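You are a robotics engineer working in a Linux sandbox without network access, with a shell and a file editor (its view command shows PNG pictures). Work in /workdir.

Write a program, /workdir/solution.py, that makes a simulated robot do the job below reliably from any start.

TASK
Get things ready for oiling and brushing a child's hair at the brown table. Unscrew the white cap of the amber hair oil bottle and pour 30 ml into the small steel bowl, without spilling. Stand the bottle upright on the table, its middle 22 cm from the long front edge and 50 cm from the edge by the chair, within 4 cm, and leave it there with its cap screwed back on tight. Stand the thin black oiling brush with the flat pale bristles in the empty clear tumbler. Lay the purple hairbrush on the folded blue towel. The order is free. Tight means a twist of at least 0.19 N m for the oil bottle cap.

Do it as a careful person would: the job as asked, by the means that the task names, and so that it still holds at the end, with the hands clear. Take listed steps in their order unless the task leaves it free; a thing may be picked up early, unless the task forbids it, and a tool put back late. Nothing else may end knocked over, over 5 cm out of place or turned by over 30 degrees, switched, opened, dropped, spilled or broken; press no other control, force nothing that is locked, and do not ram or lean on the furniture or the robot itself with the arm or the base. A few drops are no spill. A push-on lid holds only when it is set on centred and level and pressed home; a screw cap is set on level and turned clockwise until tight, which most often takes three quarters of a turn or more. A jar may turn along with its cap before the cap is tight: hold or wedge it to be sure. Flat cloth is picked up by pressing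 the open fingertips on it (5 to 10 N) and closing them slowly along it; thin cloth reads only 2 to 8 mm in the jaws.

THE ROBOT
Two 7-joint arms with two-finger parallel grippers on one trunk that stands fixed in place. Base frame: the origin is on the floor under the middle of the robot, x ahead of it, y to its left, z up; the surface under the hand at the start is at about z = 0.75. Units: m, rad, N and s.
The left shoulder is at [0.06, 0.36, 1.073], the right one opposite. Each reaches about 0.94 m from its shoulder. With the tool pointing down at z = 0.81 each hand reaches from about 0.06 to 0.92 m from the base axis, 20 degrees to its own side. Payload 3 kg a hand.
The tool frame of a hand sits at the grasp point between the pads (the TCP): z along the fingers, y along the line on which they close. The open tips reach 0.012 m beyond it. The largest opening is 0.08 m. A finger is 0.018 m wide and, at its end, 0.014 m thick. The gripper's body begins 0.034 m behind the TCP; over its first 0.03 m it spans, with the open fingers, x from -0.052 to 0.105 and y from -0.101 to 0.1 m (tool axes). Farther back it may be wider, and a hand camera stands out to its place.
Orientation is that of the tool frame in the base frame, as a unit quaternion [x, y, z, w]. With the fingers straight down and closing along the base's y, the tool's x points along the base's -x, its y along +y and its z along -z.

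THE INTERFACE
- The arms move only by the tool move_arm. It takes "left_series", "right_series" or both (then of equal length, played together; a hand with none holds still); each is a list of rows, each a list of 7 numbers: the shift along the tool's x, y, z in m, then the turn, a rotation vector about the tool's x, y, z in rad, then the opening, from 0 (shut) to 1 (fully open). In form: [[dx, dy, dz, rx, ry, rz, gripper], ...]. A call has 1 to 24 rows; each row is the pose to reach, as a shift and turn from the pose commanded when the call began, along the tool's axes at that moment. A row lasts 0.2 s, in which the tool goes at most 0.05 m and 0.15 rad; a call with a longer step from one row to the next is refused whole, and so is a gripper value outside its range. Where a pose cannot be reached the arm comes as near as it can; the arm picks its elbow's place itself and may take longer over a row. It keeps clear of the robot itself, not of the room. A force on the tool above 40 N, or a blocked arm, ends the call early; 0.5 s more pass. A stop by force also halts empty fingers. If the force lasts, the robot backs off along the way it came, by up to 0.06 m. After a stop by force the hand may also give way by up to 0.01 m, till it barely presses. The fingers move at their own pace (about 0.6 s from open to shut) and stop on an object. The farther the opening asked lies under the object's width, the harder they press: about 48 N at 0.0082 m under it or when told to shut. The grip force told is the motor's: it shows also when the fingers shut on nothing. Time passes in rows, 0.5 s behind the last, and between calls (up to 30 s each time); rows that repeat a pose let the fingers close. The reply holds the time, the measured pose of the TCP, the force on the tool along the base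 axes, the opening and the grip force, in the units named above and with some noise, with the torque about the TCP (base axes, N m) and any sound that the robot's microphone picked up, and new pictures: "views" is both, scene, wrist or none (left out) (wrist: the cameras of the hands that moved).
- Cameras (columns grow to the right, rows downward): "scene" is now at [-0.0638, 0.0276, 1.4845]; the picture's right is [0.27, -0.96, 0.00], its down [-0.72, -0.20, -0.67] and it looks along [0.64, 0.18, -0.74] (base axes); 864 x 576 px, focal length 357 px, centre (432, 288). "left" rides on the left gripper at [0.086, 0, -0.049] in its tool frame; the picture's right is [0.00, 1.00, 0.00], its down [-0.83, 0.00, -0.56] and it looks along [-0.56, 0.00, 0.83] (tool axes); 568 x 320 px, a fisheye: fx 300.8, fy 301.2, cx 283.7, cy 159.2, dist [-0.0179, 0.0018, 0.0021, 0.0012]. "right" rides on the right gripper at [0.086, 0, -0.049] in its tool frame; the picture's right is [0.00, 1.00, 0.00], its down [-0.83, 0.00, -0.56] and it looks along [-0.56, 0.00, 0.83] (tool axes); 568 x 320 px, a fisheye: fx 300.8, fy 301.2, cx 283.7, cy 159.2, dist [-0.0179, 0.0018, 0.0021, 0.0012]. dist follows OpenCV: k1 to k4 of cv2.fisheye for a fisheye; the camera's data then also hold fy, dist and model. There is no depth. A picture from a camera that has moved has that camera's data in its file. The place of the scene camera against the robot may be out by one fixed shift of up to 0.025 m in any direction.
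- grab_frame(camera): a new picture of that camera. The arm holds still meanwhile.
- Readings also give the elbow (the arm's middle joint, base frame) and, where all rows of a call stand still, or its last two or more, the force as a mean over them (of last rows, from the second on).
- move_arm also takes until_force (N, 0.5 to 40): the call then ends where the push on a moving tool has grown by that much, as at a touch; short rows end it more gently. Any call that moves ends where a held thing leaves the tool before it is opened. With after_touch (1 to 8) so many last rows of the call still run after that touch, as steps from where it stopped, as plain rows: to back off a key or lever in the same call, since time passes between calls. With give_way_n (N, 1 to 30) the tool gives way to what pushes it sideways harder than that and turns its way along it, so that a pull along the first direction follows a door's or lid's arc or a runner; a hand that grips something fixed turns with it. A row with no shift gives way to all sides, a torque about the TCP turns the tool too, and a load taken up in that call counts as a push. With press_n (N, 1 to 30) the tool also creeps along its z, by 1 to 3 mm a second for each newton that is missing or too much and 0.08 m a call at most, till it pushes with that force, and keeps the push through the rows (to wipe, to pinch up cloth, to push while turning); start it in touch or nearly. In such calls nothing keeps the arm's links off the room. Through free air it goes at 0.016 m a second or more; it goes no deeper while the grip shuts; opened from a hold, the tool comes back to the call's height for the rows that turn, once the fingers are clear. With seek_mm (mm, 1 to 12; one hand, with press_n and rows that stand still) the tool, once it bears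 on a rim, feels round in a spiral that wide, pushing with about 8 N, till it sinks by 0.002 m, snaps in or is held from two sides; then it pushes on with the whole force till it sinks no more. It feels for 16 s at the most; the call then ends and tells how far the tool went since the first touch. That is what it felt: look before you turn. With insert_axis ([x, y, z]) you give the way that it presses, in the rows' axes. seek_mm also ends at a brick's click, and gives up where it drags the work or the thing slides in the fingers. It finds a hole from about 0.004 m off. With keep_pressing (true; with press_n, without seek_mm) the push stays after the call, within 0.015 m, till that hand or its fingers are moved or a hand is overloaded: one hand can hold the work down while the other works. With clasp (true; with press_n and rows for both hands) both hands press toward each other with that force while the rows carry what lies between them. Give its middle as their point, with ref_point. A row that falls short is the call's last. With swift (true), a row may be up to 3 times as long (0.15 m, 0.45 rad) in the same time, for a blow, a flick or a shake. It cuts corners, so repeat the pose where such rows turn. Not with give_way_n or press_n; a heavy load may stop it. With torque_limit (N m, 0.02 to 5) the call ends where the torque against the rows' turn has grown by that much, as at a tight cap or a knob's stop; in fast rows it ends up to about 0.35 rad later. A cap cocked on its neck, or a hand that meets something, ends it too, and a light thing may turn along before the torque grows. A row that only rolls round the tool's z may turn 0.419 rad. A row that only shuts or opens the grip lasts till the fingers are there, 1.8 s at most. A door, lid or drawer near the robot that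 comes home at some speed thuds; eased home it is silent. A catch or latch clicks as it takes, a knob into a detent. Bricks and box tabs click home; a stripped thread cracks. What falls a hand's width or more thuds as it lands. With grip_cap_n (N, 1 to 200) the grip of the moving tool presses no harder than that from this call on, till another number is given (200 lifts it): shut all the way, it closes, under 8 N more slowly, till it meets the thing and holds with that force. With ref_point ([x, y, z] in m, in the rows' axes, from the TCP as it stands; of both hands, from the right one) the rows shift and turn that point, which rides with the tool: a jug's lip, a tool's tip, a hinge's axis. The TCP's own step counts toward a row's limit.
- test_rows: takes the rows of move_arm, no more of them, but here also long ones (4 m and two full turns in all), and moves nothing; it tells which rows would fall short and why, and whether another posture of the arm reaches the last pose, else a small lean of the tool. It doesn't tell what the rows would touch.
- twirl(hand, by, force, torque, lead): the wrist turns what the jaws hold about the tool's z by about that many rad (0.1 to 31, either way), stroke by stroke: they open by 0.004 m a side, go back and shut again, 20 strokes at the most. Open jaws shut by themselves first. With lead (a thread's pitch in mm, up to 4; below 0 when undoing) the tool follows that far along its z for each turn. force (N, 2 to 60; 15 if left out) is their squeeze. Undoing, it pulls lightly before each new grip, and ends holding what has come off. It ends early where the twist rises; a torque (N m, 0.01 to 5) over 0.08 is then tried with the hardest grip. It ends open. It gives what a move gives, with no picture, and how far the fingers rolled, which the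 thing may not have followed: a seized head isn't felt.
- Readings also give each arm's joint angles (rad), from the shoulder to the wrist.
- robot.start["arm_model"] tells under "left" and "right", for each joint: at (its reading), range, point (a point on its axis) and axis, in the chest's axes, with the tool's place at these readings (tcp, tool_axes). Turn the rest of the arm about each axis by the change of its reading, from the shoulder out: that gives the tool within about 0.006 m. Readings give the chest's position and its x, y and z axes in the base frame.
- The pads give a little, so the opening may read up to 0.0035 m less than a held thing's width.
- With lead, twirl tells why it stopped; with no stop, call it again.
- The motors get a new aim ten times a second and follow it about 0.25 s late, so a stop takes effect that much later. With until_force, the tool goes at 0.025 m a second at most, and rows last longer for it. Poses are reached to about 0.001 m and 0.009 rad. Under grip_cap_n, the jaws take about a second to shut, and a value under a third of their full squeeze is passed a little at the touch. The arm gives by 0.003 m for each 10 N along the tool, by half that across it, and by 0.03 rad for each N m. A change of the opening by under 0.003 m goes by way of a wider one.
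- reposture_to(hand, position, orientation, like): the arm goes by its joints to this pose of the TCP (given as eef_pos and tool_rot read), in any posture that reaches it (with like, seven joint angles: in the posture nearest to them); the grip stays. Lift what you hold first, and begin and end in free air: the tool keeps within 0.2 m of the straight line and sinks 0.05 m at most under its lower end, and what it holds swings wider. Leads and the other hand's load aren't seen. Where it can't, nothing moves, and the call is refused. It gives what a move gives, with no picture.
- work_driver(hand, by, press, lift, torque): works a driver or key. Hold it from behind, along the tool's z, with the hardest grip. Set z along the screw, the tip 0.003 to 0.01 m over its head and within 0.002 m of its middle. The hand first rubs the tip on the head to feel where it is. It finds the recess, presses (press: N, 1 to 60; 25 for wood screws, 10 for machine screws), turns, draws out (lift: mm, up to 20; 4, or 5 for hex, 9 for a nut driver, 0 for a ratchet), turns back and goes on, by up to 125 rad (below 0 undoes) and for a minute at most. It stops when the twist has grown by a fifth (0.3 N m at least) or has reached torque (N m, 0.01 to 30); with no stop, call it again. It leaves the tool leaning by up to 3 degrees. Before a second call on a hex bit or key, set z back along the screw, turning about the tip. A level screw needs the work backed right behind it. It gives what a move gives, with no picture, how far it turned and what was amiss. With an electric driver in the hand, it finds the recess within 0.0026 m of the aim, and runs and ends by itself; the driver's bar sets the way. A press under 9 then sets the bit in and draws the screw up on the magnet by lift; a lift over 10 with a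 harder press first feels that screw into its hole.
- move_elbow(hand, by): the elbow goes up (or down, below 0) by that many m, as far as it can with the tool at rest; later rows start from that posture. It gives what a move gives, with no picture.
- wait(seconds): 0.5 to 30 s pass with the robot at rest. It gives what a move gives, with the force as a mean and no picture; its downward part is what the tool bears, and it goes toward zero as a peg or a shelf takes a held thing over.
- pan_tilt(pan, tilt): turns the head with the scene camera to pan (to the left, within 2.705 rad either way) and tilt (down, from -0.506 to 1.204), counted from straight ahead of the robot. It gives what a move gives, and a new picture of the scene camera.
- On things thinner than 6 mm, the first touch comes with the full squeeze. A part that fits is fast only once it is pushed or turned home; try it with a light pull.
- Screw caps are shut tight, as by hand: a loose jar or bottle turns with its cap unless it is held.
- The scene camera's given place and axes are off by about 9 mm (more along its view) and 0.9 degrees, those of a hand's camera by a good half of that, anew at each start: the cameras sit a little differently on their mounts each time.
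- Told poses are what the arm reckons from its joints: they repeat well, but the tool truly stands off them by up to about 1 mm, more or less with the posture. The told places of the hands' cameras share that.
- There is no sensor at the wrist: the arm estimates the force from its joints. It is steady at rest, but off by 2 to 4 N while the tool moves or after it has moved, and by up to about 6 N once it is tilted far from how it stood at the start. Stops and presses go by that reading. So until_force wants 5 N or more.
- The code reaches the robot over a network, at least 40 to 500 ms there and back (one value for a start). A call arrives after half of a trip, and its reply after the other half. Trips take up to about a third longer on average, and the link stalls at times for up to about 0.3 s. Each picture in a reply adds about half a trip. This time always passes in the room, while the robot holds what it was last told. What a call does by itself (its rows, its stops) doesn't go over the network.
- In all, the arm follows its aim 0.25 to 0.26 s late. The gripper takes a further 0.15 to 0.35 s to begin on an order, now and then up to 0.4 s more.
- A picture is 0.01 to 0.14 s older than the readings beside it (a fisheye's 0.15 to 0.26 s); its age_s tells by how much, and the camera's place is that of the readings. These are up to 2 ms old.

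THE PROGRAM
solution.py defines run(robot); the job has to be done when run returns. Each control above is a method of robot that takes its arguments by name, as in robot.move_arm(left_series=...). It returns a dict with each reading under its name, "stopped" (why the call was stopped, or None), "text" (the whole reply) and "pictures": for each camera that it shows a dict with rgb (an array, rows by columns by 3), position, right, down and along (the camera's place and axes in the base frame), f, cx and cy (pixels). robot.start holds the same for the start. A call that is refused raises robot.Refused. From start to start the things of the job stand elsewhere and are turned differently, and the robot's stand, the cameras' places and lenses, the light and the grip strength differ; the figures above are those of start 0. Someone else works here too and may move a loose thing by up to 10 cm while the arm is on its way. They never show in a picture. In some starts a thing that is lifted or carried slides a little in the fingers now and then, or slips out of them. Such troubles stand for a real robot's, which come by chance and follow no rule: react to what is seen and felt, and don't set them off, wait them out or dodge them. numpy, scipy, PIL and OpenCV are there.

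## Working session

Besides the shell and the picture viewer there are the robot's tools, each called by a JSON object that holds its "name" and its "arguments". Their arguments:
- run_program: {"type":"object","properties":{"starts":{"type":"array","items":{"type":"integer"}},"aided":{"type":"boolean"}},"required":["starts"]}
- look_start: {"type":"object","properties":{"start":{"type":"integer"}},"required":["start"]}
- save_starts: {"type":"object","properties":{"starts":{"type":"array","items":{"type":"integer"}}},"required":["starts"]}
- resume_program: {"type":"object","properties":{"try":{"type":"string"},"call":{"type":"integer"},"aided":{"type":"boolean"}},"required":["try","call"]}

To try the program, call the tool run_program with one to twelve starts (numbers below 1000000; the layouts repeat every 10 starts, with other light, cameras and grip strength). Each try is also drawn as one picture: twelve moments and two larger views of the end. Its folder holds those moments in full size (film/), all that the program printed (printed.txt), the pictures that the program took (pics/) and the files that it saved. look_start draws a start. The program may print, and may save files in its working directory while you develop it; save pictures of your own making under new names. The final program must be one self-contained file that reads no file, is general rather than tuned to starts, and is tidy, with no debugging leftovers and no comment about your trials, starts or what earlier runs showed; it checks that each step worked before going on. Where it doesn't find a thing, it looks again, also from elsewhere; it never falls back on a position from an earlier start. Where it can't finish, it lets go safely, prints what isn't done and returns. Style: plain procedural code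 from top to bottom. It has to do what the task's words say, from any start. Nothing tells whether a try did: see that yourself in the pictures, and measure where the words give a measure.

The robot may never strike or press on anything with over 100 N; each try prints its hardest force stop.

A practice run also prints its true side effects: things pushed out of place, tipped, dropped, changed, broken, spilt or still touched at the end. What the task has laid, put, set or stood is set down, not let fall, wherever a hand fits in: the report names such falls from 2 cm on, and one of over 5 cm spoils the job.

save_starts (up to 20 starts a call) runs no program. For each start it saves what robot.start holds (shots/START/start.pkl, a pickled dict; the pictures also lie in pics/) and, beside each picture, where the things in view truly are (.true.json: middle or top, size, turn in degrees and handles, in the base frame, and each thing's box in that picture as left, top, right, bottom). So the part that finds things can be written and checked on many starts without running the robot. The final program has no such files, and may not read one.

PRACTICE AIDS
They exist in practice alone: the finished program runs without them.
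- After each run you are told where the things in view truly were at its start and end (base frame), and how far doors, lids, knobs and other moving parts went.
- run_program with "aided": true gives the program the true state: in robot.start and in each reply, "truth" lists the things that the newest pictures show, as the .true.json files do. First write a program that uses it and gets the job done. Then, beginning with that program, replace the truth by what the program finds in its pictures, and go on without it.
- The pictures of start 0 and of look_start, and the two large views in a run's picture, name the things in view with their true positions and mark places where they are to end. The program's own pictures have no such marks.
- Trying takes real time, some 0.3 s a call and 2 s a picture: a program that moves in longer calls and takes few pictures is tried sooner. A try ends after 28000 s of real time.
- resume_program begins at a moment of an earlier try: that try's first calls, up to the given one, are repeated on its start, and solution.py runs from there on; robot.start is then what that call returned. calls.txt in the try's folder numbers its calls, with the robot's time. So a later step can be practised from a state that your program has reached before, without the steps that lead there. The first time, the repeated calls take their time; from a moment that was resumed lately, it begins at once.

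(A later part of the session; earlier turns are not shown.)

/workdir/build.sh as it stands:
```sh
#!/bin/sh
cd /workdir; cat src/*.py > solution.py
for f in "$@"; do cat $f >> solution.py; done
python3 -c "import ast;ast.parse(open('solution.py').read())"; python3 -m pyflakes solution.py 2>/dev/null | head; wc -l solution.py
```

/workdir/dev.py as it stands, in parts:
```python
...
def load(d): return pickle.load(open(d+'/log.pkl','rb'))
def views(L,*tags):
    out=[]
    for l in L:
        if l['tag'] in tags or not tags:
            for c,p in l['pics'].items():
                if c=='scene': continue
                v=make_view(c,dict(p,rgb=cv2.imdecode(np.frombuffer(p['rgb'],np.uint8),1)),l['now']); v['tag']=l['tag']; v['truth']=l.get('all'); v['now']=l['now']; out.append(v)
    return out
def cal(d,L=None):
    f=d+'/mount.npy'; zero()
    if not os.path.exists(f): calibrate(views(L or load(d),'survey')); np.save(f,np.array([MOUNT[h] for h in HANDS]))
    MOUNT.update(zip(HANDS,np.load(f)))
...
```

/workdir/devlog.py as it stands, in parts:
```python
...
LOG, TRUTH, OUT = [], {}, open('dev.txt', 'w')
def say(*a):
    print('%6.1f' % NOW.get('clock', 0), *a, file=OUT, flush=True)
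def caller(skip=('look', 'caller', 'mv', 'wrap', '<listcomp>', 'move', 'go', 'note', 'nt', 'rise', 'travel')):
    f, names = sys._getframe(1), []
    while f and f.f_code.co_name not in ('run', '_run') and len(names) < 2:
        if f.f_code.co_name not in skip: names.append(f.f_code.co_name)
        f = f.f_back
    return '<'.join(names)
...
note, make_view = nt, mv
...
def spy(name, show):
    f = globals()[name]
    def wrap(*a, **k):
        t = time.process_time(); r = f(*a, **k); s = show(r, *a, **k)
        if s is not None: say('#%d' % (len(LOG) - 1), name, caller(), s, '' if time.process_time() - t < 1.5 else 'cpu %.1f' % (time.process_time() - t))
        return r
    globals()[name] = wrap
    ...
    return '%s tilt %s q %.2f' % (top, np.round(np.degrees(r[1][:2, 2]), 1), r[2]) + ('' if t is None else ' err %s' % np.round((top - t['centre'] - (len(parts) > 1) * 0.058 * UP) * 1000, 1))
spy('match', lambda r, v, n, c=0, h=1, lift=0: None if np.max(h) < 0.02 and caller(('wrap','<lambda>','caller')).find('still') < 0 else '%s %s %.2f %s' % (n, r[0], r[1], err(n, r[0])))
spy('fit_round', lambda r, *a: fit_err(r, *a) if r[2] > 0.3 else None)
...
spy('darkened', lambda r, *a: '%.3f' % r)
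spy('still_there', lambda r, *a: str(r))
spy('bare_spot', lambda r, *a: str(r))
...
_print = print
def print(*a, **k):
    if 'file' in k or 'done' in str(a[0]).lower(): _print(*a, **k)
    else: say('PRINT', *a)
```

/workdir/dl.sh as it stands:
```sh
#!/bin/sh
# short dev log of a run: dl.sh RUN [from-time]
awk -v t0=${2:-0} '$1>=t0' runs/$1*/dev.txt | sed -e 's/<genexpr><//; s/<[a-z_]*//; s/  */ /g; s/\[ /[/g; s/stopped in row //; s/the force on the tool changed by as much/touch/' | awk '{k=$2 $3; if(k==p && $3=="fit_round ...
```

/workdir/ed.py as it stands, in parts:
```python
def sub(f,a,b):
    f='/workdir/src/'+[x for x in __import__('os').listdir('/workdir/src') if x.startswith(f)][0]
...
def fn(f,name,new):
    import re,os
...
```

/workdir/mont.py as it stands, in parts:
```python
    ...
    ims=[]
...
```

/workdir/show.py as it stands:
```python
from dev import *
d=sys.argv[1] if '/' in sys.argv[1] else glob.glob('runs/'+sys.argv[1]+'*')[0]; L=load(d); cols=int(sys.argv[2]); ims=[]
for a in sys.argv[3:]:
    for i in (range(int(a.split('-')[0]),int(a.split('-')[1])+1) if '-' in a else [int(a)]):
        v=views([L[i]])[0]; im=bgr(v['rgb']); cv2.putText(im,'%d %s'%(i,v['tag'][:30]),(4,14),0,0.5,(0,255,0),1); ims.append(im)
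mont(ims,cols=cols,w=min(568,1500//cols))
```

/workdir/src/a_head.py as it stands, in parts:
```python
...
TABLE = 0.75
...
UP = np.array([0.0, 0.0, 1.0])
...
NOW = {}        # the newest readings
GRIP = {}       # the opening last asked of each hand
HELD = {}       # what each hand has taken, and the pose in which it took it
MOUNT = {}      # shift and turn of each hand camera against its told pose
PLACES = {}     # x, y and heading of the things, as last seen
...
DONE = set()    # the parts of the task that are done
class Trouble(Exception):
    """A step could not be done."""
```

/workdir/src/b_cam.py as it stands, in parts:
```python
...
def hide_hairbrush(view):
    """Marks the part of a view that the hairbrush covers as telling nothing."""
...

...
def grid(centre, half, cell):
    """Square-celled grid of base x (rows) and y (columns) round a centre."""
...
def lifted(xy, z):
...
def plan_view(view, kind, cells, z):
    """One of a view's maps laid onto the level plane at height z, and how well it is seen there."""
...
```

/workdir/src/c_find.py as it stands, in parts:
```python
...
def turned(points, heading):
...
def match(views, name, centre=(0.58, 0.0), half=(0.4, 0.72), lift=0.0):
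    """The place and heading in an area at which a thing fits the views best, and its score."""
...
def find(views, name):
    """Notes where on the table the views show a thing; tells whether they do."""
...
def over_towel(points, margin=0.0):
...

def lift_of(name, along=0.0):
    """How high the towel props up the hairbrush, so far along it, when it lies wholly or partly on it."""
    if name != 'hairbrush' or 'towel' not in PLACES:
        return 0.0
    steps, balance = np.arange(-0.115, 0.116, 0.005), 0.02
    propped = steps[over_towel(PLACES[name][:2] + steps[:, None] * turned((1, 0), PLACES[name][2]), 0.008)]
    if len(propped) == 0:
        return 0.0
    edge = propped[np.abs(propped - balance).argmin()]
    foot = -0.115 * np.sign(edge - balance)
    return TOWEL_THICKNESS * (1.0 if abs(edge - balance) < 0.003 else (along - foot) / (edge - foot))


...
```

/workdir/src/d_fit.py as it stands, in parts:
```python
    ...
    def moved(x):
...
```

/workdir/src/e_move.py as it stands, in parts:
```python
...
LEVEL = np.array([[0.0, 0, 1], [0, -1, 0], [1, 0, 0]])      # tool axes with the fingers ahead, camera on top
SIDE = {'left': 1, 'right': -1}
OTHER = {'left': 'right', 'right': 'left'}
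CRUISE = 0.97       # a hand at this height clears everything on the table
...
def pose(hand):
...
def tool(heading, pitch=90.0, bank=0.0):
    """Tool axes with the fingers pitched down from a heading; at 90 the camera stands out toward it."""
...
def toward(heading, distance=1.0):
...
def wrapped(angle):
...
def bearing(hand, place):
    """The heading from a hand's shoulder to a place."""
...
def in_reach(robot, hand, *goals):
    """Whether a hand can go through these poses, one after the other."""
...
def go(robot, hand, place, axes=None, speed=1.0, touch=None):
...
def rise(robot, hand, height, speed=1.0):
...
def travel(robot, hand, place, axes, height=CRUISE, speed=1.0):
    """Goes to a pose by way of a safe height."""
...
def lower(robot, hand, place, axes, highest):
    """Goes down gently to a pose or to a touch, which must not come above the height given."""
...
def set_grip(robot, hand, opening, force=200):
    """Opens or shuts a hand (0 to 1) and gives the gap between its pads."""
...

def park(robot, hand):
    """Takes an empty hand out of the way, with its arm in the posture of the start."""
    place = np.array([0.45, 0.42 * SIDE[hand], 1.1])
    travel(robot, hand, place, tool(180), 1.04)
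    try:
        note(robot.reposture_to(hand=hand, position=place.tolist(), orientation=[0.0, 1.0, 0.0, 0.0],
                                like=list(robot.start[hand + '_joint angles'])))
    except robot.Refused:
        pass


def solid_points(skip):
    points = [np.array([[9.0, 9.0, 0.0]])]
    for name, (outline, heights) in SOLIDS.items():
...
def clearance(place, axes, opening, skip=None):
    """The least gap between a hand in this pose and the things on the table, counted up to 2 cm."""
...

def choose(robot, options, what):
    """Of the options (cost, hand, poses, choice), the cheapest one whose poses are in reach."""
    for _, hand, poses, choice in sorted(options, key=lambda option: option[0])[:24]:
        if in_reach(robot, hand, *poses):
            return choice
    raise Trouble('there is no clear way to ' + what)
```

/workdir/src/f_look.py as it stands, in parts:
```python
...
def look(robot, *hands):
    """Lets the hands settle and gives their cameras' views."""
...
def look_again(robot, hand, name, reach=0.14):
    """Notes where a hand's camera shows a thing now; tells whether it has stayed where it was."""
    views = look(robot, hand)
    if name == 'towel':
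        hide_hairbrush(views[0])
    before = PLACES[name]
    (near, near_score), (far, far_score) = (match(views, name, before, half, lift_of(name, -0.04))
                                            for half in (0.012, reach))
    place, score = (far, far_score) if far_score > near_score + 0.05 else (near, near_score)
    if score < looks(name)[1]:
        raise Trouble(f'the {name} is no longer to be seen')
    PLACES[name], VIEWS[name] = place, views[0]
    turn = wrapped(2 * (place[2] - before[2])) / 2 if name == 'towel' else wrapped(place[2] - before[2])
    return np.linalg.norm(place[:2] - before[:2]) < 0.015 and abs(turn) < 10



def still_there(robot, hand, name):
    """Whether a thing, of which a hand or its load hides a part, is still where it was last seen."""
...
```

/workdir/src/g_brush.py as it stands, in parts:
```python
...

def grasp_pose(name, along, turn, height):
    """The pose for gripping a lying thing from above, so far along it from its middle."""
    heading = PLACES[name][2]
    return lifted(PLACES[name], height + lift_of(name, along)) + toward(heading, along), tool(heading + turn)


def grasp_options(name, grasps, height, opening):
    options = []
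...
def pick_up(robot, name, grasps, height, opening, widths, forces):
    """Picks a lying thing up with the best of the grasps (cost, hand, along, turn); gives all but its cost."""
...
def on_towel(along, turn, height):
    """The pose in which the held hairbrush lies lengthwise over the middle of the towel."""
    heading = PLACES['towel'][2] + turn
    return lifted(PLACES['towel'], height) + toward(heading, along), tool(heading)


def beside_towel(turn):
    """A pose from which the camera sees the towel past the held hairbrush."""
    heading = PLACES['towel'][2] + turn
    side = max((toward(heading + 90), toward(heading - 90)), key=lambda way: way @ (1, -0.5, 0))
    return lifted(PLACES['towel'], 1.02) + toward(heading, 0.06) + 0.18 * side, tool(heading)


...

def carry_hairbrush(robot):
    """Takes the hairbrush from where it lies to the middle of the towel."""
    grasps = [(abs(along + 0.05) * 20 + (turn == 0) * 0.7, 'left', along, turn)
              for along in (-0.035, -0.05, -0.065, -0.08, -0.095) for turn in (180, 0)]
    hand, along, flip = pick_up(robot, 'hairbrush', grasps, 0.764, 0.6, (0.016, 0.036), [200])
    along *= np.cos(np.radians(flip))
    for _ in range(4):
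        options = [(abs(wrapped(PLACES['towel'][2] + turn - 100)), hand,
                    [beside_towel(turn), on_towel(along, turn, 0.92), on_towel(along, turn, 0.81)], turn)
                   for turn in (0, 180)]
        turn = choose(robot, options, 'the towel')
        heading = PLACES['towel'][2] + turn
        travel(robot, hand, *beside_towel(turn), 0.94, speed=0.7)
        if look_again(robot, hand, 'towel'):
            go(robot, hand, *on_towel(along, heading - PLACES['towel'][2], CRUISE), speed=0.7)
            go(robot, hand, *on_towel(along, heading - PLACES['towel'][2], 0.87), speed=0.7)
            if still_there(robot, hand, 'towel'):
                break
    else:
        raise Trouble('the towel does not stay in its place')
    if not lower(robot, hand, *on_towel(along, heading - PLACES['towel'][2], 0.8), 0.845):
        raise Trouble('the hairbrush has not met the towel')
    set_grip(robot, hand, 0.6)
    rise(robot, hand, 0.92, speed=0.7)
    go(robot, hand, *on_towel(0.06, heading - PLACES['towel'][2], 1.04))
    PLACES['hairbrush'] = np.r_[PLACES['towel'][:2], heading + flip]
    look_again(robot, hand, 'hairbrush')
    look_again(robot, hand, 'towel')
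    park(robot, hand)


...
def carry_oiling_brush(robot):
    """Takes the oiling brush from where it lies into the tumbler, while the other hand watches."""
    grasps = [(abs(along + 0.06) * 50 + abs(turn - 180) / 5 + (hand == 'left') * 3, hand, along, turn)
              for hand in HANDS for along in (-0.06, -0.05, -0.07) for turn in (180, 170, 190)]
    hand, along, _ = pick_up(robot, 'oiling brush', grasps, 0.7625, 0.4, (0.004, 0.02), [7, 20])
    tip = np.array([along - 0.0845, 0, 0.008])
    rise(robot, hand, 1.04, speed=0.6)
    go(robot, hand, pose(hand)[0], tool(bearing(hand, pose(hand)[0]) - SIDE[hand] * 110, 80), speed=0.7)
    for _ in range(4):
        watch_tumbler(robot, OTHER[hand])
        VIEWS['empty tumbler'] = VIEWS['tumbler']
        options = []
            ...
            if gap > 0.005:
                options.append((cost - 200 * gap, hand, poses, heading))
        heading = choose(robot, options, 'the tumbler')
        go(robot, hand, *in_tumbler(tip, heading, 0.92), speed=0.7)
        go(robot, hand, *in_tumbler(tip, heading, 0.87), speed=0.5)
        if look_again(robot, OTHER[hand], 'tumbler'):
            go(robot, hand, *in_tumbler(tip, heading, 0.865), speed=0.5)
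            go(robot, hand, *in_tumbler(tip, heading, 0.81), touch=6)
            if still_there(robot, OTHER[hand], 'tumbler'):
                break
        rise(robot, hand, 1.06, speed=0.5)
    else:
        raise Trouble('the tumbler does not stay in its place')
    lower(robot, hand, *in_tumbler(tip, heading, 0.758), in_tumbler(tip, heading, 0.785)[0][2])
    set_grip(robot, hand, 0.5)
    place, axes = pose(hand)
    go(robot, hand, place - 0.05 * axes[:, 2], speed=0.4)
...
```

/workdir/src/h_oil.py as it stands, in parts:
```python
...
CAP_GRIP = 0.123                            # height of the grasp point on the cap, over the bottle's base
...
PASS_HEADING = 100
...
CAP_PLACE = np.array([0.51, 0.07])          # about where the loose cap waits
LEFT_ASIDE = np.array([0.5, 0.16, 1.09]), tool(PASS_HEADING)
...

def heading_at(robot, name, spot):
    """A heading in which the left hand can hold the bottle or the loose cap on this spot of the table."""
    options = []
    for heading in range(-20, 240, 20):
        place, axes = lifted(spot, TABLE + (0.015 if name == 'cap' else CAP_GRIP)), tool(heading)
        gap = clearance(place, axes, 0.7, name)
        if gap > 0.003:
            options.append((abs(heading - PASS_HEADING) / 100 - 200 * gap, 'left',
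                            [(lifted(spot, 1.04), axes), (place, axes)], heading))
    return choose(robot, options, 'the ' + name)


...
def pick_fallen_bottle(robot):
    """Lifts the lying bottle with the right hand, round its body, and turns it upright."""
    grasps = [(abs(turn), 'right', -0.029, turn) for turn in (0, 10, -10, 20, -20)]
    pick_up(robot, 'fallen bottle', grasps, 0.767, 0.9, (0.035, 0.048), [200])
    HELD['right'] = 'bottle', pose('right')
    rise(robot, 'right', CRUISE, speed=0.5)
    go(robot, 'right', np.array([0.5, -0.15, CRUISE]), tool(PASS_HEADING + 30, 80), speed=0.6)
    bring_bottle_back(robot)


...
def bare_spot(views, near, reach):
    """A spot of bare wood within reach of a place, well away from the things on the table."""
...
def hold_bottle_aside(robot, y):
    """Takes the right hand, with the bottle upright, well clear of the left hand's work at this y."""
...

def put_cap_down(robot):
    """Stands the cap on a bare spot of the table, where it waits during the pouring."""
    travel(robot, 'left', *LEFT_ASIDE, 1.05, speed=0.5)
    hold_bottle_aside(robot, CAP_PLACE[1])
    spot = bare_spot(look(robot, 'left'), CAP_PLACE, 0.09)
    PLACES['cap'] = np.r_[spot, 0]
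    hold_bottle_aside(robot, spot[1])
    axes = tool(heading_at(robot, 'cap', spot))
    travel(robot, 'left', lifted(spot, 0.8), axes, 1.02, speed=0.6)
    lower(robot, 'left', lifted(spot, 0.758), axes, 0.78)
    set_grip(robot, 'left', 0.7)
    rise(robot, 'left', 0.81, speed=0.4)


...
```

View /workdir/v/a.png

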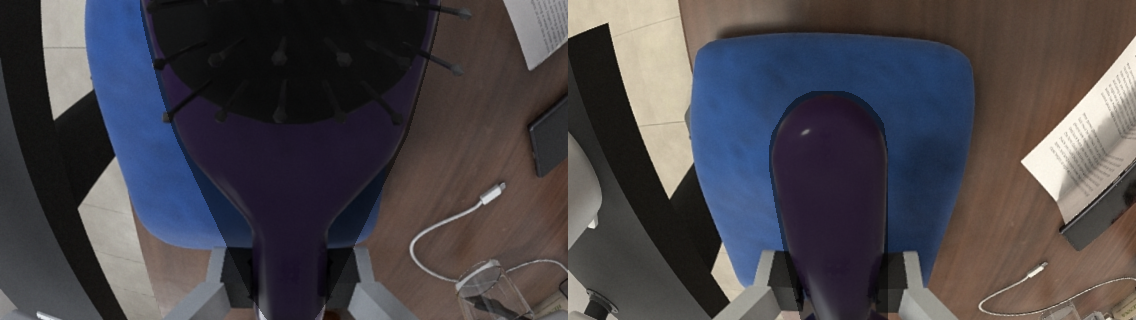

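```bash
cd /workdir; python3 - <<'E'
from ed import *
fn('f','still_there','')
sub('f','''    if name == 'towel':
        hide_hairbrush(views[0])
''','''    if name == 'towel':
        hide_hairbrush(views[0])
''')
sub('c','''def lift_of(''','''def towel_misfit(view):
    """The area (m2) in which a view past the held hairbrush disagrees with the towel's noted place."""
    hide_hairbrush(view)
    cells = grid(PLACES['towel'], 0.2, 0.002)
    blue, weight = plan_view(view, 'blue', cells, 0.8)
    wrong = np.where(blue > 0.5, ~over_towel(cells, -0.018), over_towel(cells, 0.018))
    return (wrong & (weight > 0.01)).sum() * 0.002 ** 2


def lift_of(''')
sub('g','''            if still_there(robot, OTHER[hand], 'tumbler'):''','''            if match(look(robot, OTHER[hand]), 'tumbler', PLACES['tumbler'], 0.003)[1] > 0.45:''')
fn('g','beside_towel','')
fn('g','grasp_pose','''
def grasp_pose(name, along, turn, height):
    """The pose for gripping a lying thing from above, so far along it from its middle."""
    heading = PLACES[name][2]
    place = lifted(PLACES[name], height + lift_of(name, along)) + toward(heading, along)
    return place, tool(heading + turn, HAIRBRUSH_PITCH if name == 'hairbrush' else 90)
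''')
sub('g','''def grasp_pose(''','''HAIRBRUSH_PITCH = 80        # the hand leans so that its camera stays above the towel


def grasp_pose(''')
sub('g','''toward(heading, along), tool(heading)

''','''toward(heading, along), tool(heading, HAIRBRUSH_PITCH)

''')
fn('g','carry_hairbrush','''
def carry_hairbrush(robot):
    """Takes the hairbrush from where it lies to the middle of the towel."""
    hands = HANDS if PLACES['towel'][1] < 0.22 else ['left']
    grasps = [(abs(along + 0.05) * 20 + abs(turn - 180) / 250 + (hand == 'right') * 2, hand, along, turn)
              for hand in hands for along in (-0.035, -0.05, -0.065, -0.08, -0.095) for turn in (180, 0)]
    hand, along, flip = pick_up(robot, 'hairbrush', grasps, 0.7655, 0.6, (0.016, 0.036), [200])
    along *= np.cos(np.radians(flip))
    options = [(wrist_strain(hand, *on_towel(along, turn, 0.81)), hand,
                [on_towel(along, turn, 0.94), on_towel(along, turn, 0.81)], turn) for turn in (0, 180)]
    turn = choose(robot, options, 'the towel')
    travel(robot, hand, *on_towel(along, turn, 0.87), 0.94, speed=0.7)
    if towel_misfit(look(robot, hand)[0]) > 0.001:
        raise Trouble('the towel is no longer where it was')
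    if not lower(robot, hand, *on_towel(along, turn, 0.8), 0.845):
        raise Trouble('the hairbrush has not met the towel')
    set_grip(robot, hand, 0.6)
    rise(robot, hand, 0.92, speed=0.7)
    go(robot, hand, *on_towel(0.02, turn, 1.04))
    PLACES['hairbrush'] = PLACES['towel'] + (0, 0, turn + flip)
    look_again(robot, hand, 'towel')
    look_again(robot, hand, 'hairbrush')
    park(robot, hand)
''')
sub('g','''abs(turn - 180) / 5 + (hand == 'left') * 3, hand, along, turn)
              for hand in HANDS for along in (-0.06, -0.05, -0.07) for turn in (180, 170, 190)]''',
'''abs(turn - 180) / 5 + (hand == 'left') * 8, hand, along, turn)
              for hand in HANDS for along in (-0.06, -0.05, -0.07) for turn in range(150, 211, 10)]''')
sub('h',"for turn in (0, 10, -10, 20, -20)]","for turn in range(-30, 31, 10)]")
fn('e','angles','''
def wrist_middle(hand, place, pitch):
    """The heading of the tool at which the wrist is in the middle of its range."""
    return bearing(hand, place) - SIDE[hand] * (90 + 1.5 * np.clip(pitch, 0, 90))


def angles(hand, place, axes):
    """Heading, pitch and bank of tool axes, with the heading counted within the wrist's range."""
    heading, bank, pitch = Rot.from_matrix(axes @ LEVEL.T).as_euler('ZXY', degrees=True)
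    middle = wrist_middle(hand, place, pitch)
    return np.array([middle + wrapped(heading - middle), pitch, bank])


def wrist_strain(hand, place, axes):
    """How much of its range the wrist uses in a pose; beyond 1 the elbow has to swing out."""
    heading, pitch, _ = angles(hand, place, axes)
    return abs(heading - wrist_middle(hand, place, pitch)) / 153
''')
fn('e','choose','''
def choose(robot, options, what):
    """Of the options (cost, hand, poses, choice), the cheapest one whose poses are in reach."""
    easy = [option for option in options if max(wrist_strain(option[1], *goal) for goal in option[2]) <= 1]
    for _, hand, poses, choice in sorted(easy, key=lambda option: option[0])[:24]:
        if in_reach(robot, hand, *poses):
            return choice
    raise Trouble('there is no clear way to ' + what)
''')
fn('e','park','''
def park(robot, hand):
    """Takes an empty hand out of the way, with its arm in the posture of the start."""
    place = np.array([0.45, 0.42 * SIDE[hand], 1.1])
    travel(robot, hand, place, tool(180), 1.04)
    if NOW[hand + '_elbow'][2] < 1.3:
        note(robot.move_elbow(hand=hand, by=0.3))
    try:
        note(robot.reposture_to(hand=hand, position=place.tolist(), orientation=[0.0, 1.0, 0.0, 0.0],
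                                like=list(robot.start[hand + '_joint angles'])))
    except robot.Refused:
        pass
''')
s=open('devlog.py').read().replace("spy('still_there', lambda r, *a: str(r))","spy('towel_misfit', lambda r, *a: '%.5f' % r)")
s=s.replace("np.max(h) < 0.02 and caller(('wrap','<lambda>','caller')).find('still') < 0","0.01 < np.max(h) < 0.02")
open('devlog.py','w').write(s)
E
python3 - <<'E'
from dev import *
for d,i,t in (('runs/015_start1',194,(0.402,0.295,103)),('runs/015_start2',82,(0.393,0.339,88))):
    L=load(d); cal(d); t=np.array(t)
    for a in (-0.1,-0.05,-0.01,0,0.01,0.05,0.1):
        row=[]
        for b in (-0.1,-0.04,-0.01,0,0.01,0.04,0.1):
            PLACES['towel']=np.r_[t[:2]+turned((a,b),t[2]),t[2]]; row.append(round(towel_misfit(views([L[i]])[0])*1e4))
        print(a,row)
E
cat > x4.py <<'E'
def experiment(robot):
    GRIP.update(left=0.7,right=1.0); note(robot.wait(seconds=0.5))
    def st(t): _print(t,NOW['left_eef_pos'],NOW['left_joint angles'],NOW['left_elbow'])
    st('at')
    try: note(robot.reposture_to(hand='left', position=[0.45,0.42,1.1], orientation=[0.0, 1.0, 0.0, 0.0], like=[0.038, -0.131, 0.054, 1.991, 0.007, 1.281, 0.091])); st('rep')
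    except robot.Refused as e: _print(e)
    for i in range(2):
        r=note(robot.move_elbow(hand='left',by=0.3)); st('elbow'); _print(r['text'][:150])
    try: note(robot.reposture_to(hand='left', position=[0.45,0.42,1.1], orientation=[0.0, 1.0, 0.0, 0.0], like=[0.038, -0.131, 0.054, 1.991, 0.007, 1.281, 0.091])); st('rep')
    except robot.Refused as e: _print(e)
E
./build.sh devlog.py x4.py; sed -n '28,42p' runs/015_start3/calls.txt
```

```text
-0.1 [172, 64, 17, 14, 18, 55, 101]
-0.05 [216, 68, 6, 3, 8, 60, 134]
-0.01 [223, 69, 6, 3, 9, 68, 156]
0 [217, 67, 6, 3, 8, 64, 152]
0.01 [209, 65, 5, 1, 6, 59, 145]
0.05 [170, 50, 2, 0, 3, 45, 117]
0.1 [119, 52, 26, 25, 28, 52, 94]
-0.1 [106, 81, 62, 61, 61, 76, 96]
-0.05 [167, 90, 50, 44, 45, 77, 136]
-0.01 [182, 61, 9, 0, 3, 48, 151]
0 [192, 65, 10, 0, 5, 52, 161]
0.01 [202, 69, 11, 1, 6, 57, 172]
0.05 [249, 100, 36, 27, 33, 90, 214]
0.1 [226, 87, 35, 27, 33, 81, 205]
1523 solution.py
28 69.5 s test_rows
29 69.9 s test_rows
30 71.5 s move_arm
31 72.5 s move_arm
32 75.1 s move_arm
33 76.2 s move_arm
34 81.8 s move_arm
35 83.2 s move_arm
36 85.6 s move_arm
37 87.2 s move_arm
38 88.2 s move_arm
39 89.2 s reposture_to
40 91.0 s move_arm
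41 93.3 s move_arm
42 95.4 s move_arm
```

```bash
cd /workdir; sed -i 's/\[0\]) > 0.001:/[0]) > 0.002:/' src/g_brush.py; ./build.sh devlog.py x4.py
```

```text
1523 solution.py
```

{"name": "resume_program", "arguments": {"try": "runs/015_start3", "call": 38}}

```text
start 3: the program ran to its end; ended at 97 s after 5 calls; force stops 0; side effects: none; picture: runs/016_start3/film.png
truly, at the start (base frame, m): hair oil bottle middle [0.576, 0.044, 0.811], turned 103.0 degrees; steel oil bowl middle [0.549, -0.13, 0.769], turned 165.0 degrees; table front strip top [0.478, 0.09, 0.75], turned -90.0 degrees; oiling brush middle [0.409, -0.309, 0.754], turned 35.0 degrees; tumbler middle [0.78, 0.08, 0.798], turned -133.0 degrees; hairbrush middle [0.431, -0.05, 0.77], turned -90.0 degrees; folded hand towel middle [0.476, 0.184, 0.777], turned -2.0 degrees; oil bottle cap middle [0.576, 0.044, 0.869], turned 103.0 degrees; hair piece middle [0.66, -0.375, 0.753], its own corners [[0.641, -0.235, 0.753], [0.621, -0.475, 0.753], [0.693, -0.515, 0.753], [0.679, -0.235, 0.753]], 100% lying open; charging plug middle [0.674, 0.195, 0.753], turned 141.0 degrees; hair band middle [0.725, -0.253, 0.752]; pin box lid middle [0.828, -0.258, 0.774], turned to -0.0 degrees (shut 0.0, open 115.0); talc bottle cap middle [0.972, -0.253, 0.889], turned -36.0 degrees; phone middle [0.746, 0.302, 0.754], turned 141.0 degrees; folded notice middle [0.674, 0.393, 0.765], its own corners [[0.59, 0.358, 0.75], [0.61, 0.342, 0.807], [0.711, 0.466, 0.807], [0.691, 0.482, 0.75]], 53% lying open; pin box middle [0.828, -0.257, 0.76], turned -34.0 degrees
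truly, at the end (base frame, m): hair oil bottle middle [0.576, 0.044, 0.811], turned 103.0 degrees; steel oil bowl middle [0.549, -0.13, 0.769], turned 165.0 degrees; table front strip top [0.478, 0.09, 0.75], turned -90.0 degrees; oiling brush middle [0.409, -0.309, 0.754], turned 35.0 degrees; tumbler middle [0.78, 0.08, 0.798], turned -133.0 degrees; hairbrush middle [0.431, -0.051, 0.77], turned -90.0 degrees; folded hand towel middle [0.476, 0.184, 0.777], turned -2.0 degrees; folded notice middle [0.674, 0.393, 0.765], its own corners [[0.59, 0.358, 0.75], [0.61, 0.342, 0.807], [0.711, 0.466, 0.807], [0.691, 0.482, 0.75]], 53% lying open; hair piece middle [0.66, -0.375, 0.753], its own corners [[0.641, -0.235, 0.753], [0.621, -0.475, 0.753], [0.693, -0.515, 0.753], [0.679, -0.235, 0.753]], 100% lying open
truly, parts that move: pin box lid turns from 0 (shut) to 115 (open) degrees: -0 at the start, -0 to -0 on the way, -0 at the end; orange hair clip jaw turns from 0 (shut) to 26 (open) degrees: -0 at the start, -0 to -0 on the way, -0 at the end; section clip jaw turns from 0 (shut) to 26 (open) degrees: -0 at the start, -0 to -0 on the way, -0 at the end; card wallet flap turns from 0 (shut) to 170 (open) degrees: -0 at the start, -0 to -0 on the way, -0 at the end; radio tuning knob turns from 0 (shut) to 270 (open) degrees: 0 at the start, 0 to 0 on the way, 0 at the end
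at [0.4299, -0.0021, 0.7643] [-1.377, -0.845, 2.243, 2.203, 1.152, 0.691, 1.616] [0.0711, 0.0819, 1.2441]
rep [0.45, 0.4206, 1.0994] [-0.445, -0.511, 0.26, 2.489, 0.138, 1.154, -0.269] [-0.008, 0.3039, 1.388]
elbow [0.4501, 0.4202, 1.0996] [-0.445, -0.511, 0.262, 2.489, 0.138, 1.154, -0.267] [-0.008, 0.3039, 1.388]
clock: 94.8
left_eef_pos: [0.4501, 0.4202, 1.0996]
left_tool_rot: [-0.003, 1.0, 0.001, 0.0]
left_ft_force: [1.0, 0.4, -0.5]
left_moment: [-0.15, 0.14,
elbow [0.4501, 0.4202, 1.0996] [-0.445, -0.511, 0.262, 2.489, 0.138, 1.154, -0.267] [-0.008, 0.3039, 1.388]
clock: 95.9
left_eef_pos: [0.4501, 0.4202, 1.0996]
left_tool_rot: [-0.003, 1.0, 0.001, 0.0]
left_ft_force: [1.0, 0.4, -0.6]
left_moment: [-0.14, 0.13,
rep [0.4501, 0.4202, 1.0996] [-0.445, -0.511, 0.262, 2.489, 0.138, 1.154, -0.267] [-0.008, 0.3039, 1.388]
```

```bash
cd /workdir; python3 - <<'E'
from ed import *
fn('e','park','''
def park(robot, hand):
    """Takes an empty hand out of the way, with its arm in the posture of the start."""
    place = np.array([0.45, 0.42 * SIDE[hand], 1.1])
    rise(robot, hand, 1.04)
    if in_reach(robot, hand, (place, tool(180))):
        go(robot, hand, place, tool(180))
    try:
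        note(robot.reposture_to(hand=hand, position=place.tolist(), orientation=[0.0, 1.0, 0.0, 0.0],
                                like=list(robot.start[hand + '_joint angles'])))
    except robot.Refused:
        go(robot, hand, place, tool(180))
''')
import pickle,numpy as np
L=pickle.load(open('runs/015_start1/log.pkl','rb')); print({k:np.round(v,4).tolist() for k,v in L[39]['places'].items()}, np.load('runs/015_start1/mount.npy').round(5).tolist())
E
cat > x5.py <<'E'
def setup(robot,run,i,done):
    L=pickle.load(open('/workdir/runs/'+run+'/log.pkl','rb')); PLACES.update(L[i]['places']); MOUNT.update(zip(HANDS,np.load('/workdir/runs/'+run+'/mount.npy'))); DONE.update(done)
    note(robot.wait(seconds=0.5))
def experiment(robot):
    MOUNT.update(left=np.array([-0.002 , 0.0006, -0.0095, 0.0052, -0.0053, -0.0025]), right=np.zeros(6)); GRIP.update(left=0.7,right=0)
    note(robot.wait(seconds=0.5)); HELD['right']='bottle',pose('right')
    PLACES.update(towel=np.array([0.402,0.295,103]),hairbrush=np.array([0.364,0.013,91]),tumbler=np.array([0.707,0.118,0]),bowl=np.array([0.499,-0.317,0]))
    hold_bottle_aside(robot,-0.05)
    def cap():
        look(robot,'left'); return np.array(TRUTH['oil bottle cap']['centre'])
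    def shots(h):
        go(robot,'left',lifted(pose('left')[0],0.98),tool(h)); c=cap()
        for z,hh in ((0.98,h),(0.85,h),(0.817,h-90),(0.817,h)):
            go(robot,'left',lifted(c,z),tool(hh)); look(robot,'left')
        say(TRUTH['oil bottle cap'])
    def turn(h,h1,to):
        c=lifted(TRUTH['oil bottle cap']['centre'],0.7615); R=tool(h,50); p=c-0.006*R[:,2]
        say('clear',clearance(p,R,0.6,'cap'),clearance(lifted(to,0.77),tool(h1,114),0.6,'cap'),in_reach(robot,'left',(p,R),(lifted(to,0.77),tool(h1,114))))
        GRIP['left']=0.6
        go(robot,'left',p+0.1*UP,R); lower(robot,'left',p,R,p[2]+0.004)
        set_grip(robot,'left',0)
        rise(robot,'left',0.83,0.4); go(robot,'left',lifted(to,0.83),tool(h1,114),0.6)
        lower(robot,'left',lifted(to,0.764),None,0.78)
        set_grip(robot,'left',0.6); rise(robot,'left',0.86,0.5)
    shots(60)
    turn(100,100,(0.53,0.03)); shots(100)
    for _ in range(3):
        turn(100,100,(0.53,0.03)); shots(100)
E
./build.sh devlog.py x5.py
```

```text
{'table': [0.52, 0.014, 0.0], 'towel': [0.408, 0.288, 103.3333], 'hairbrush': [0.364, 0.011, 91.0], 'tumbler': [0.707, 0.12, 0.0], 'bowl': [0.499, -0.316, 0.0], 'standing brush': [0.707, 0.12, 0.0], 'cap': [0.51, 0.07, 0.0]} [[-0.00196, 0.00036, -0.00943, 0.00391, -0.00502, -0.0019], [-0.0024, -0.00051, 0.01073, -0.00744, 0.00798, -0.00144]]
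1541 solution.py
```

{"name": "resume_program", "arguments": {"try": "runs/015_start1", "call": 145, "aided": true}}

```text
start 1: the program crashed; ended at 361 s after 18 calls; force stops 0; side effects: oil is still touched; hairbrush is still touched; picture: runs/017_start1/film.png
truly, at the start (base frame, m): hair oil bottle middle [0.511, -0.009, 0.811], turned -91.0 degrees; steel oil bowl middle [0.499, -0.317, 0.769], turned 163.0 degrees; table front strip top [0.428, 0.14, 0.75], turned -90.0 degrees; oiling brush middle [0.377, -0.275, 0.754], turned 94.0 degrees; tumbler middle [0.707, 0.116, 0.799], turned 169.0 degrees; hairbrush middle [0.363, 0.013, 0.77], turned 91.0 degrees; folded hand towel middle [0.402, 0.295, 0.777], turned 103.0 degrees; oil bottle cap middle [0.511, -0.009, 0.869], turned -91.0 degrees; charging plug middle [0.624, 0.245, 0.753], turned 141.0 degrees; hair piece middle [0.61, -0.325, 0.753], its own corners [[0.591, -0.185, 0.753], [0.571, -0.425, 0.753], [0.643, -0.465, 0.753], [0.629, -0.185, 0.753]], 100% lying open; phone middle [0.696, 0.352, 0.754], turned 141.0 degrees; folded notice middle [0.624, 0.443, 0.765], its own corners [[0.54, 0.408, 0.75], [0.56, 0.392, 0.807], [0.661, 0.516, 0.807], [0.641, 0.532, 0.75]], 53% lying open; hair band middle [0.675, -0.203, 0.752]
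truly, at the end (base frame, m): hair oil bottle middle [0.49, -0.316, 0.976], turned -90.0 degrees; steel oil bowl middle [0.499, -0.317, 0.769], turned 163.0 degrees; table front strip top [0.428, 0.14, 0.75], turned -90.0 degrees; oiling brush middle [0.704, 0.142, 0.833], turned -85.0 degrees; tumbler middle [0.706, 0.116, 0.799], turned 169.0 degrees; hairbrush middle [0.363, 0.011, 0.77], turned 92.0 degrees; folded hand towel middle [0.402, 0.295, 0.777], turned 103.0 degrees; oil bottle cap middle [0.461, 0.153, 0.761], turned -27.0 degrees; charging plug middle [0.624, 0.245, 0.753], turned 141.0 degrees; hair piece middle [0.61, -0.325, 0.753], its own corners [[0.591, -0.185, 0.753], [0.571, -0.425, 0.753], [0.643, -0.465, 0.753], [0.629, -0.185, 0.753]], 100% lying open; hair band crimp middle [0.675, -0.219, 0.753], turned -90.0 degrees; hair band middle [0.675, -0.203, 0.752]; dressing comb middle [0.67, -0.078, 0.752], turned -20.0 degrees; orange hair clip middle [0.738, -0.035, 0.751], turned -61.0 degrees; orange hair clip jaw middle [0.739, -0.037, 0.758], turned to -0.0 degrees (shut 0.0, open 26.0); charging cable middle [0.801, 0.126, 0.762]
truly, parts that move: pin box lid turns from 0 (shut) to 115 (open) degrees: -0 at the start, -0 to -0 on the way, -0 at the end; section clip jaw turns from 0 (shut) to 26 (open) degrees: -0 at the start, -0 to -0 on the way, -0 at the end; card wallet flap turns from 0 (shut) to 170 (open) degrees: -0 at the start, -0 to -0 on the way, -0 at the end; orange hair clip jaw turns from 0 (shut) to 26 (open) degrees: -0 at the start, -0 to -0 on the way, -0 at the end; trinket box lid turns from 0 (shut) to 105 (open) degrees: -0 at the start, -0 to -0 on the way, -0 at the end; radio tuning knob turns from 0 (shut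) to 270 (open) degrees: 0 at the start, 0 to 0 on the way, 0 at the end; radio volume knob turns from 0 (shut) to 270 (open) degrees: 0 at the start, 0 to 0 on the way, 0 at the end
Traceback (most recent call last):
  File "solution.py", line 1507, in run
    try: (globals().get('experiment') or _run)(robot)
         ~~~~~~~~~~~~~~~~~~~~~~~~~~~~~~~~~~~~~^^^^^^^
  File "solution.py", line 1539, in experiment
    turn(100,100,(0.53,0.03)); shots(100)
    ~~~~^^^^^^^^^^^^^^^^^^^^^
  File "solution.py", line 1533, in turn
    go(robot,'left',p+0.1*UP,R); lower(robot,'left',p,R,p[2]+0.004)
                                 ~~~~~^^^^^^^^^^^^^^^^^^^^^^^^^^^^^
  File "solution.py", line 1483, in wrap
    t = time.process_time(); r = f(*a, **k); s = show(r, *a, **k)
                                 ~^^^^^^^^^
  File "solution.py", line 698, in lower
    raise Trouble(f'something is in the way of the {hand} hand')
<run_path>.Trouble: something is in the way of the left hand
```

```bash
cd /workdir; ./dl.sh 017_start1; python3 show.py 017_start1 3 0-4
```

```text
 348.6 {'name': 'oil bottle cap', 'centre': [0.461, 0.153, 0.761], 'size': [0.025, 0.024, 0.022], 'yaw': -27.0, 'tilt': 180, 'foot_top_z': [0.75, 0.77
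 348.6 clear -0.009218768573695323 0.02 True
 358.2 STOP lower 6 (left hand): touch [] [0.4621, 0.1488, 0.7711] [0.4889, -0.31, 0.9469]
 359.7 STOP lower 4 (left hand): touch [] [0.4621, 0.1494, 0.771] [0.4889, -0.3101, 0.9469]
 360.8 STOP lower 2 (left hand): touch [] [0.4623, 0.149, 0.7722] [0.4889, -0.3101, 0.9469]
 360.8 END set()
```

View /workdir/v/a.png

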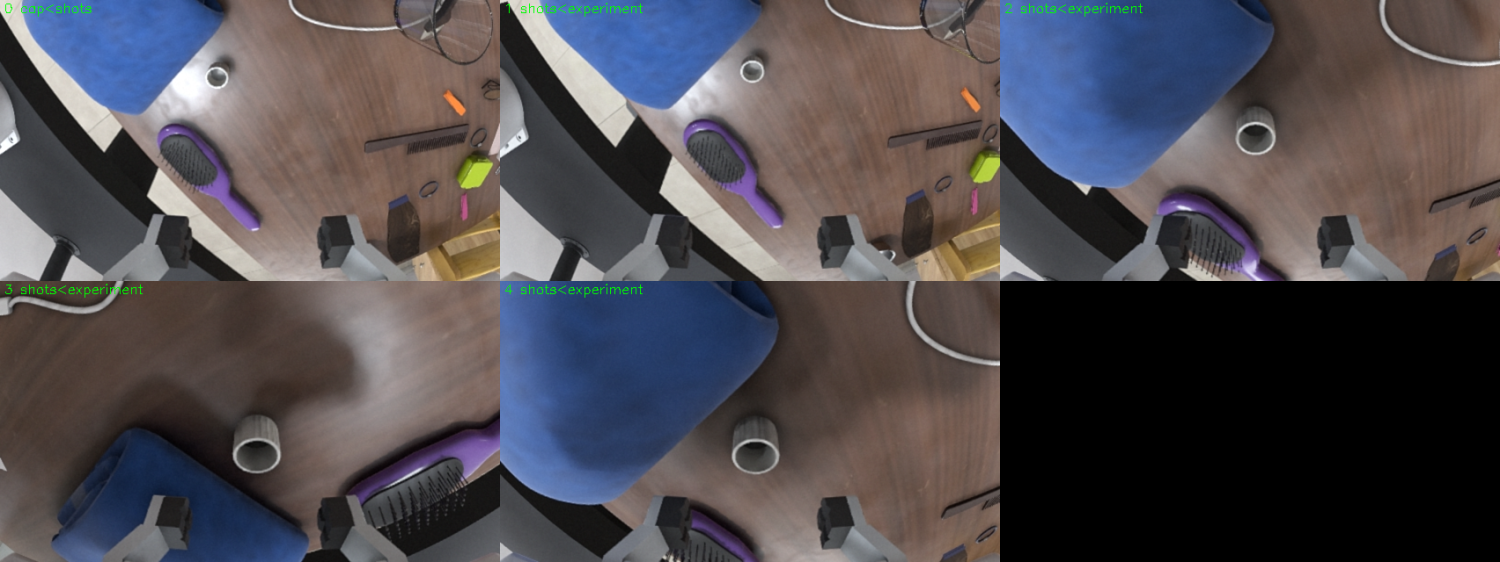

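```bash
cd /workdir
python3 - <<'E'
from ed import *
fn('h','heading_at','''
def top_grasp(name, spot, heading, pitch=90):
    """The left hand's pose on the top of the bottle, or on the loose cap, at this spot of the table."""
    axes = tool(heading, pitch)
    if name == 'cap':
        return lifted(spot, TABLE + 0.0115) - 0.006 * axes[:, 2], axes
    return lifted(spot, TABLE + CAP_GRIP), axes


def heading_at(robot, name, spot, pitches=(90,), headings=range(-20, 240, 20)):
    """A heading in which the left hand can hold the bottle or the loose cap on this spot, at each pitch."""
    options = []
    for heading in headings:
        grasps = [top_grasp(name, spot, heading, pitch) for pitch in pitches]
        gap = min(clearance(*grasp, 0.7, name) for grasp in grasps)
        if gap > 0.003:
            options.append((abs(wrapped(heading - PASS_HEADING)) / 100 - 200 * gap, 'left',
                            [(lifted(spot, 1.02), grasps[0][1])] + grasps, heading))
    return choose(robot, options, 'the ' + name)
''')
fn('h','put_cap_down','''
def cap_spot(robot):
    """Looks for a bare spot where the cap can be set down."""
    hold_bottle_aside(robot, CAP_PLACE[1])
    spot = bare_spot(look(robot, 'left'), CAP_PLACE, 0.09)
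    hold_bottle_aside(robot, spot[1])
    return spot


def set_cap_down(robot, spot, heading, pitch, height):
    PLACES['cap'] = np.r_[spot, 0]
    travel(robot, 'left', lifted(spot, 0.8), tool(heading, pitch), height, speed=0.6)
    lower(robot, 'left', lifted(spot, 0.76), None, 0.785)
    set_grip(robot, 'left', 0.6)
    rise(robot, 'left', 0.83, speed=0.4)


def put_cap_down(robot):
    """Stands the cap on the table, where it waits during the pouring."""
    travel(robot, 'left', *LEFT_ASIDE, 1.05, speed=0.5)
    spot = cap_spot(robot)
    set_cap_down(robot, spot, heading_at(robot, 'cap', spot), 90, 1.02)


def topple_cap(robot, headings):
    """Topples the cap forward by a quarter turn, onto a free spot; gives the heading in which it fell.

    The fingers lean one way to take it and the other way to set it down.  Where there is no room
    to lean, the cap is only moved.
    """
    travel(robot, 'left', *LEFT_ASIDE, 1.05)
    spot = cap_spot(robot)
    landing = heading_at(robot, 'cap', spot, (114, 50))
    options = []
    for cost, heading in headings:
        for pitch in (50, 90):
            place, axes = top_grasp('cap', PLACES['cap'], heading, pitch)
            gap = clearance(place, axes, 0.6, 'cap')
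            if gap > 0.003:
                options.append((cost + pitch / 10 - 100 * gap, 'left',
                                [(lifted(place, CRUISE), axes), (place, axes)], (place, axes, pitch)))
    place, axes, pitch = choose(robot, options, 'the cap')
    GRIP['left'] = 0.6
    travel(robot, 'left', place + 0.04 * UP, axes)
    lower(robot, 'left', place, axes, place[2] + 0.004)
    HELD['left'] = 'turning cap', pose('left')
    if not 0.018 < set_grip(robot, 'left', 0) < 0.029:
        raise Trouble('the cap is not properly between the fingers')
    rise(robot, 'left', 0.8, speed=0.3)
    set_cap_down(robot, spot, landing, 114 if pitch == 50 else 90, 0.86)
    return landing
''')
s=open('x5.py').read()
s=s[:s.index('    def turn(')]+'''    cap(); PLACES['cap']=np.r_[0.461,0.153,0]; h=None
    for i in range(5):
        t=TRUTH['oil bottle cap']; PLACES['cap']=np.r_[t['centre'][:2],0]
        h=topple_cap(robot,[(0,h)] if h is not None else [(0,a) for a in range(-20,240,20)]); say('landing',h); shots(100)
'''
open('x5.py','w').write(s)
E
./build.sh devlog.py x5.py
```

```text
1578 solution.py
```

{"name": "resume_program", "arguments": {"try": "runs/015_start1", "call": 145, "aided": true}}

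```text
start 1: the program ran to its end; ended at 574 s after 143 calls; force stops 0; side effects: oil is still touched; picture: runs/018_start1/film.png
truly, at the start (base frame, m): hair oil bottle middle [0.511, -0.009, 0.811], turned -91.0 degrees; steel oil bowl middle [0.499, -0.317, 0.769], turned 163.0 degrees; table front strip top [0.428, 0.14, 0.75], turned -90.0 degrees; oiling brush middle [0.377, -0.275, 0.754], turned 94.0 degrees; tumbler middle [0.707, 0.116, 0.799], turned 169.0 degrees; hairbrush middle [0.363, 0.013, 0.77], turned 91.0 degrees; folded hand towel middle [0.402, 0.295, 0.777], turned 103.0 degrees; oil bottle cap middle [0.511, -0.009, 0.869], turned -91.0 degrees; charging plug middle [0.624, 0.245, 0.753], turned 141.0 degrees; hair piece middle [0.61, -0.325, 0.753], its own corners [[0.591, -0.185, 0.753], [0.571, -0.425, 0.753], [0.643, -0.465, 0.753], [0.629, -0.185, 0.753]], 100% lying open; phone middle [0.696, 0.352, 0.754], turned 141.0 degrees; folded notice middle [0.624, 0.443, 0.765], its own corners [[0.54, 0.408, 0.75], [0.56, 0.392, 0.807], [0.661, 0.516, 0.807], [0.641, 0.532, 0.75]], 53% lying open; hair band middle [0.675, -0.203, 0.752]
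truly, at the end (base frame, m): hair oil bottle middle [0.49, -0.316, 0.975], turned -89.0 degrees; steel oil bowl middle [0.499, -0.317, 0.769], turned 163.0 degrees; table front strip top [0.428, 0.14, 0.75], turned -90.0 degrees; oiling brush middle [0.704, 0.142, 0.833], turned -85.0 degrees; tumbler middle [0.706, 0.116, 0.799], turned 169.0 degrees; hairbrush middle [0.364, 0.013, 0.77], turned 91.0 degrees; folded hand towel middle [0.402, 0.295, 0.777], turned 103.0 degrees; oil bottle cap middle [0.535, 0.08, 0.763], turned -10.0 degrees; charging plug middle [0.624, 0.245, 0.753], turned 141.0 degrees; dressing comb middle [0.67, -0.078, 0.752], turned -20.0 degrees; hair piece middle [0.61, -0.325, 0.753], its own corners [[0.591, -0.185, 0.753], [0.571, -0.425, 0.753], [0.643, -0.465, 0.753], [0.629, -0.185, 0.753]], 100% lying open; orange hair clip middle [0.738, -0.035, 0.751], turned -61.0 degrees; orange hair clip jaw middle [0.739, -0.037, 0.758], turned to -0.0 degrees (shut 0.0, open 26.0); charging cable middle [0.801, 0.126, 0.762]; hair band crimp middle [0.675, -0.219, 0.753], turned -90.0 degrees; hair band middle [0.675, -0.203, 0.752]
truly, parts that move: orange hair clip jaw turns from 0 (shut) to 26 (open) degrees: -0 at the start, -0 to -0 on the way, -0 at the end; pin box lid turns from 0 (shut) to 115 (open) degrees: -0 at the start, -0 to -0 on the way, -0 at the end; section clip jaw turns from 0 (shut) to 26 (open) degrees: -0 at the start, -0 to -0 on the way, -0 at the end; radio tuning knob turns from 0 (shut) to 270 (open) degrees: 0 at the start, 0 to 0 on the way, 0 at the end
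```

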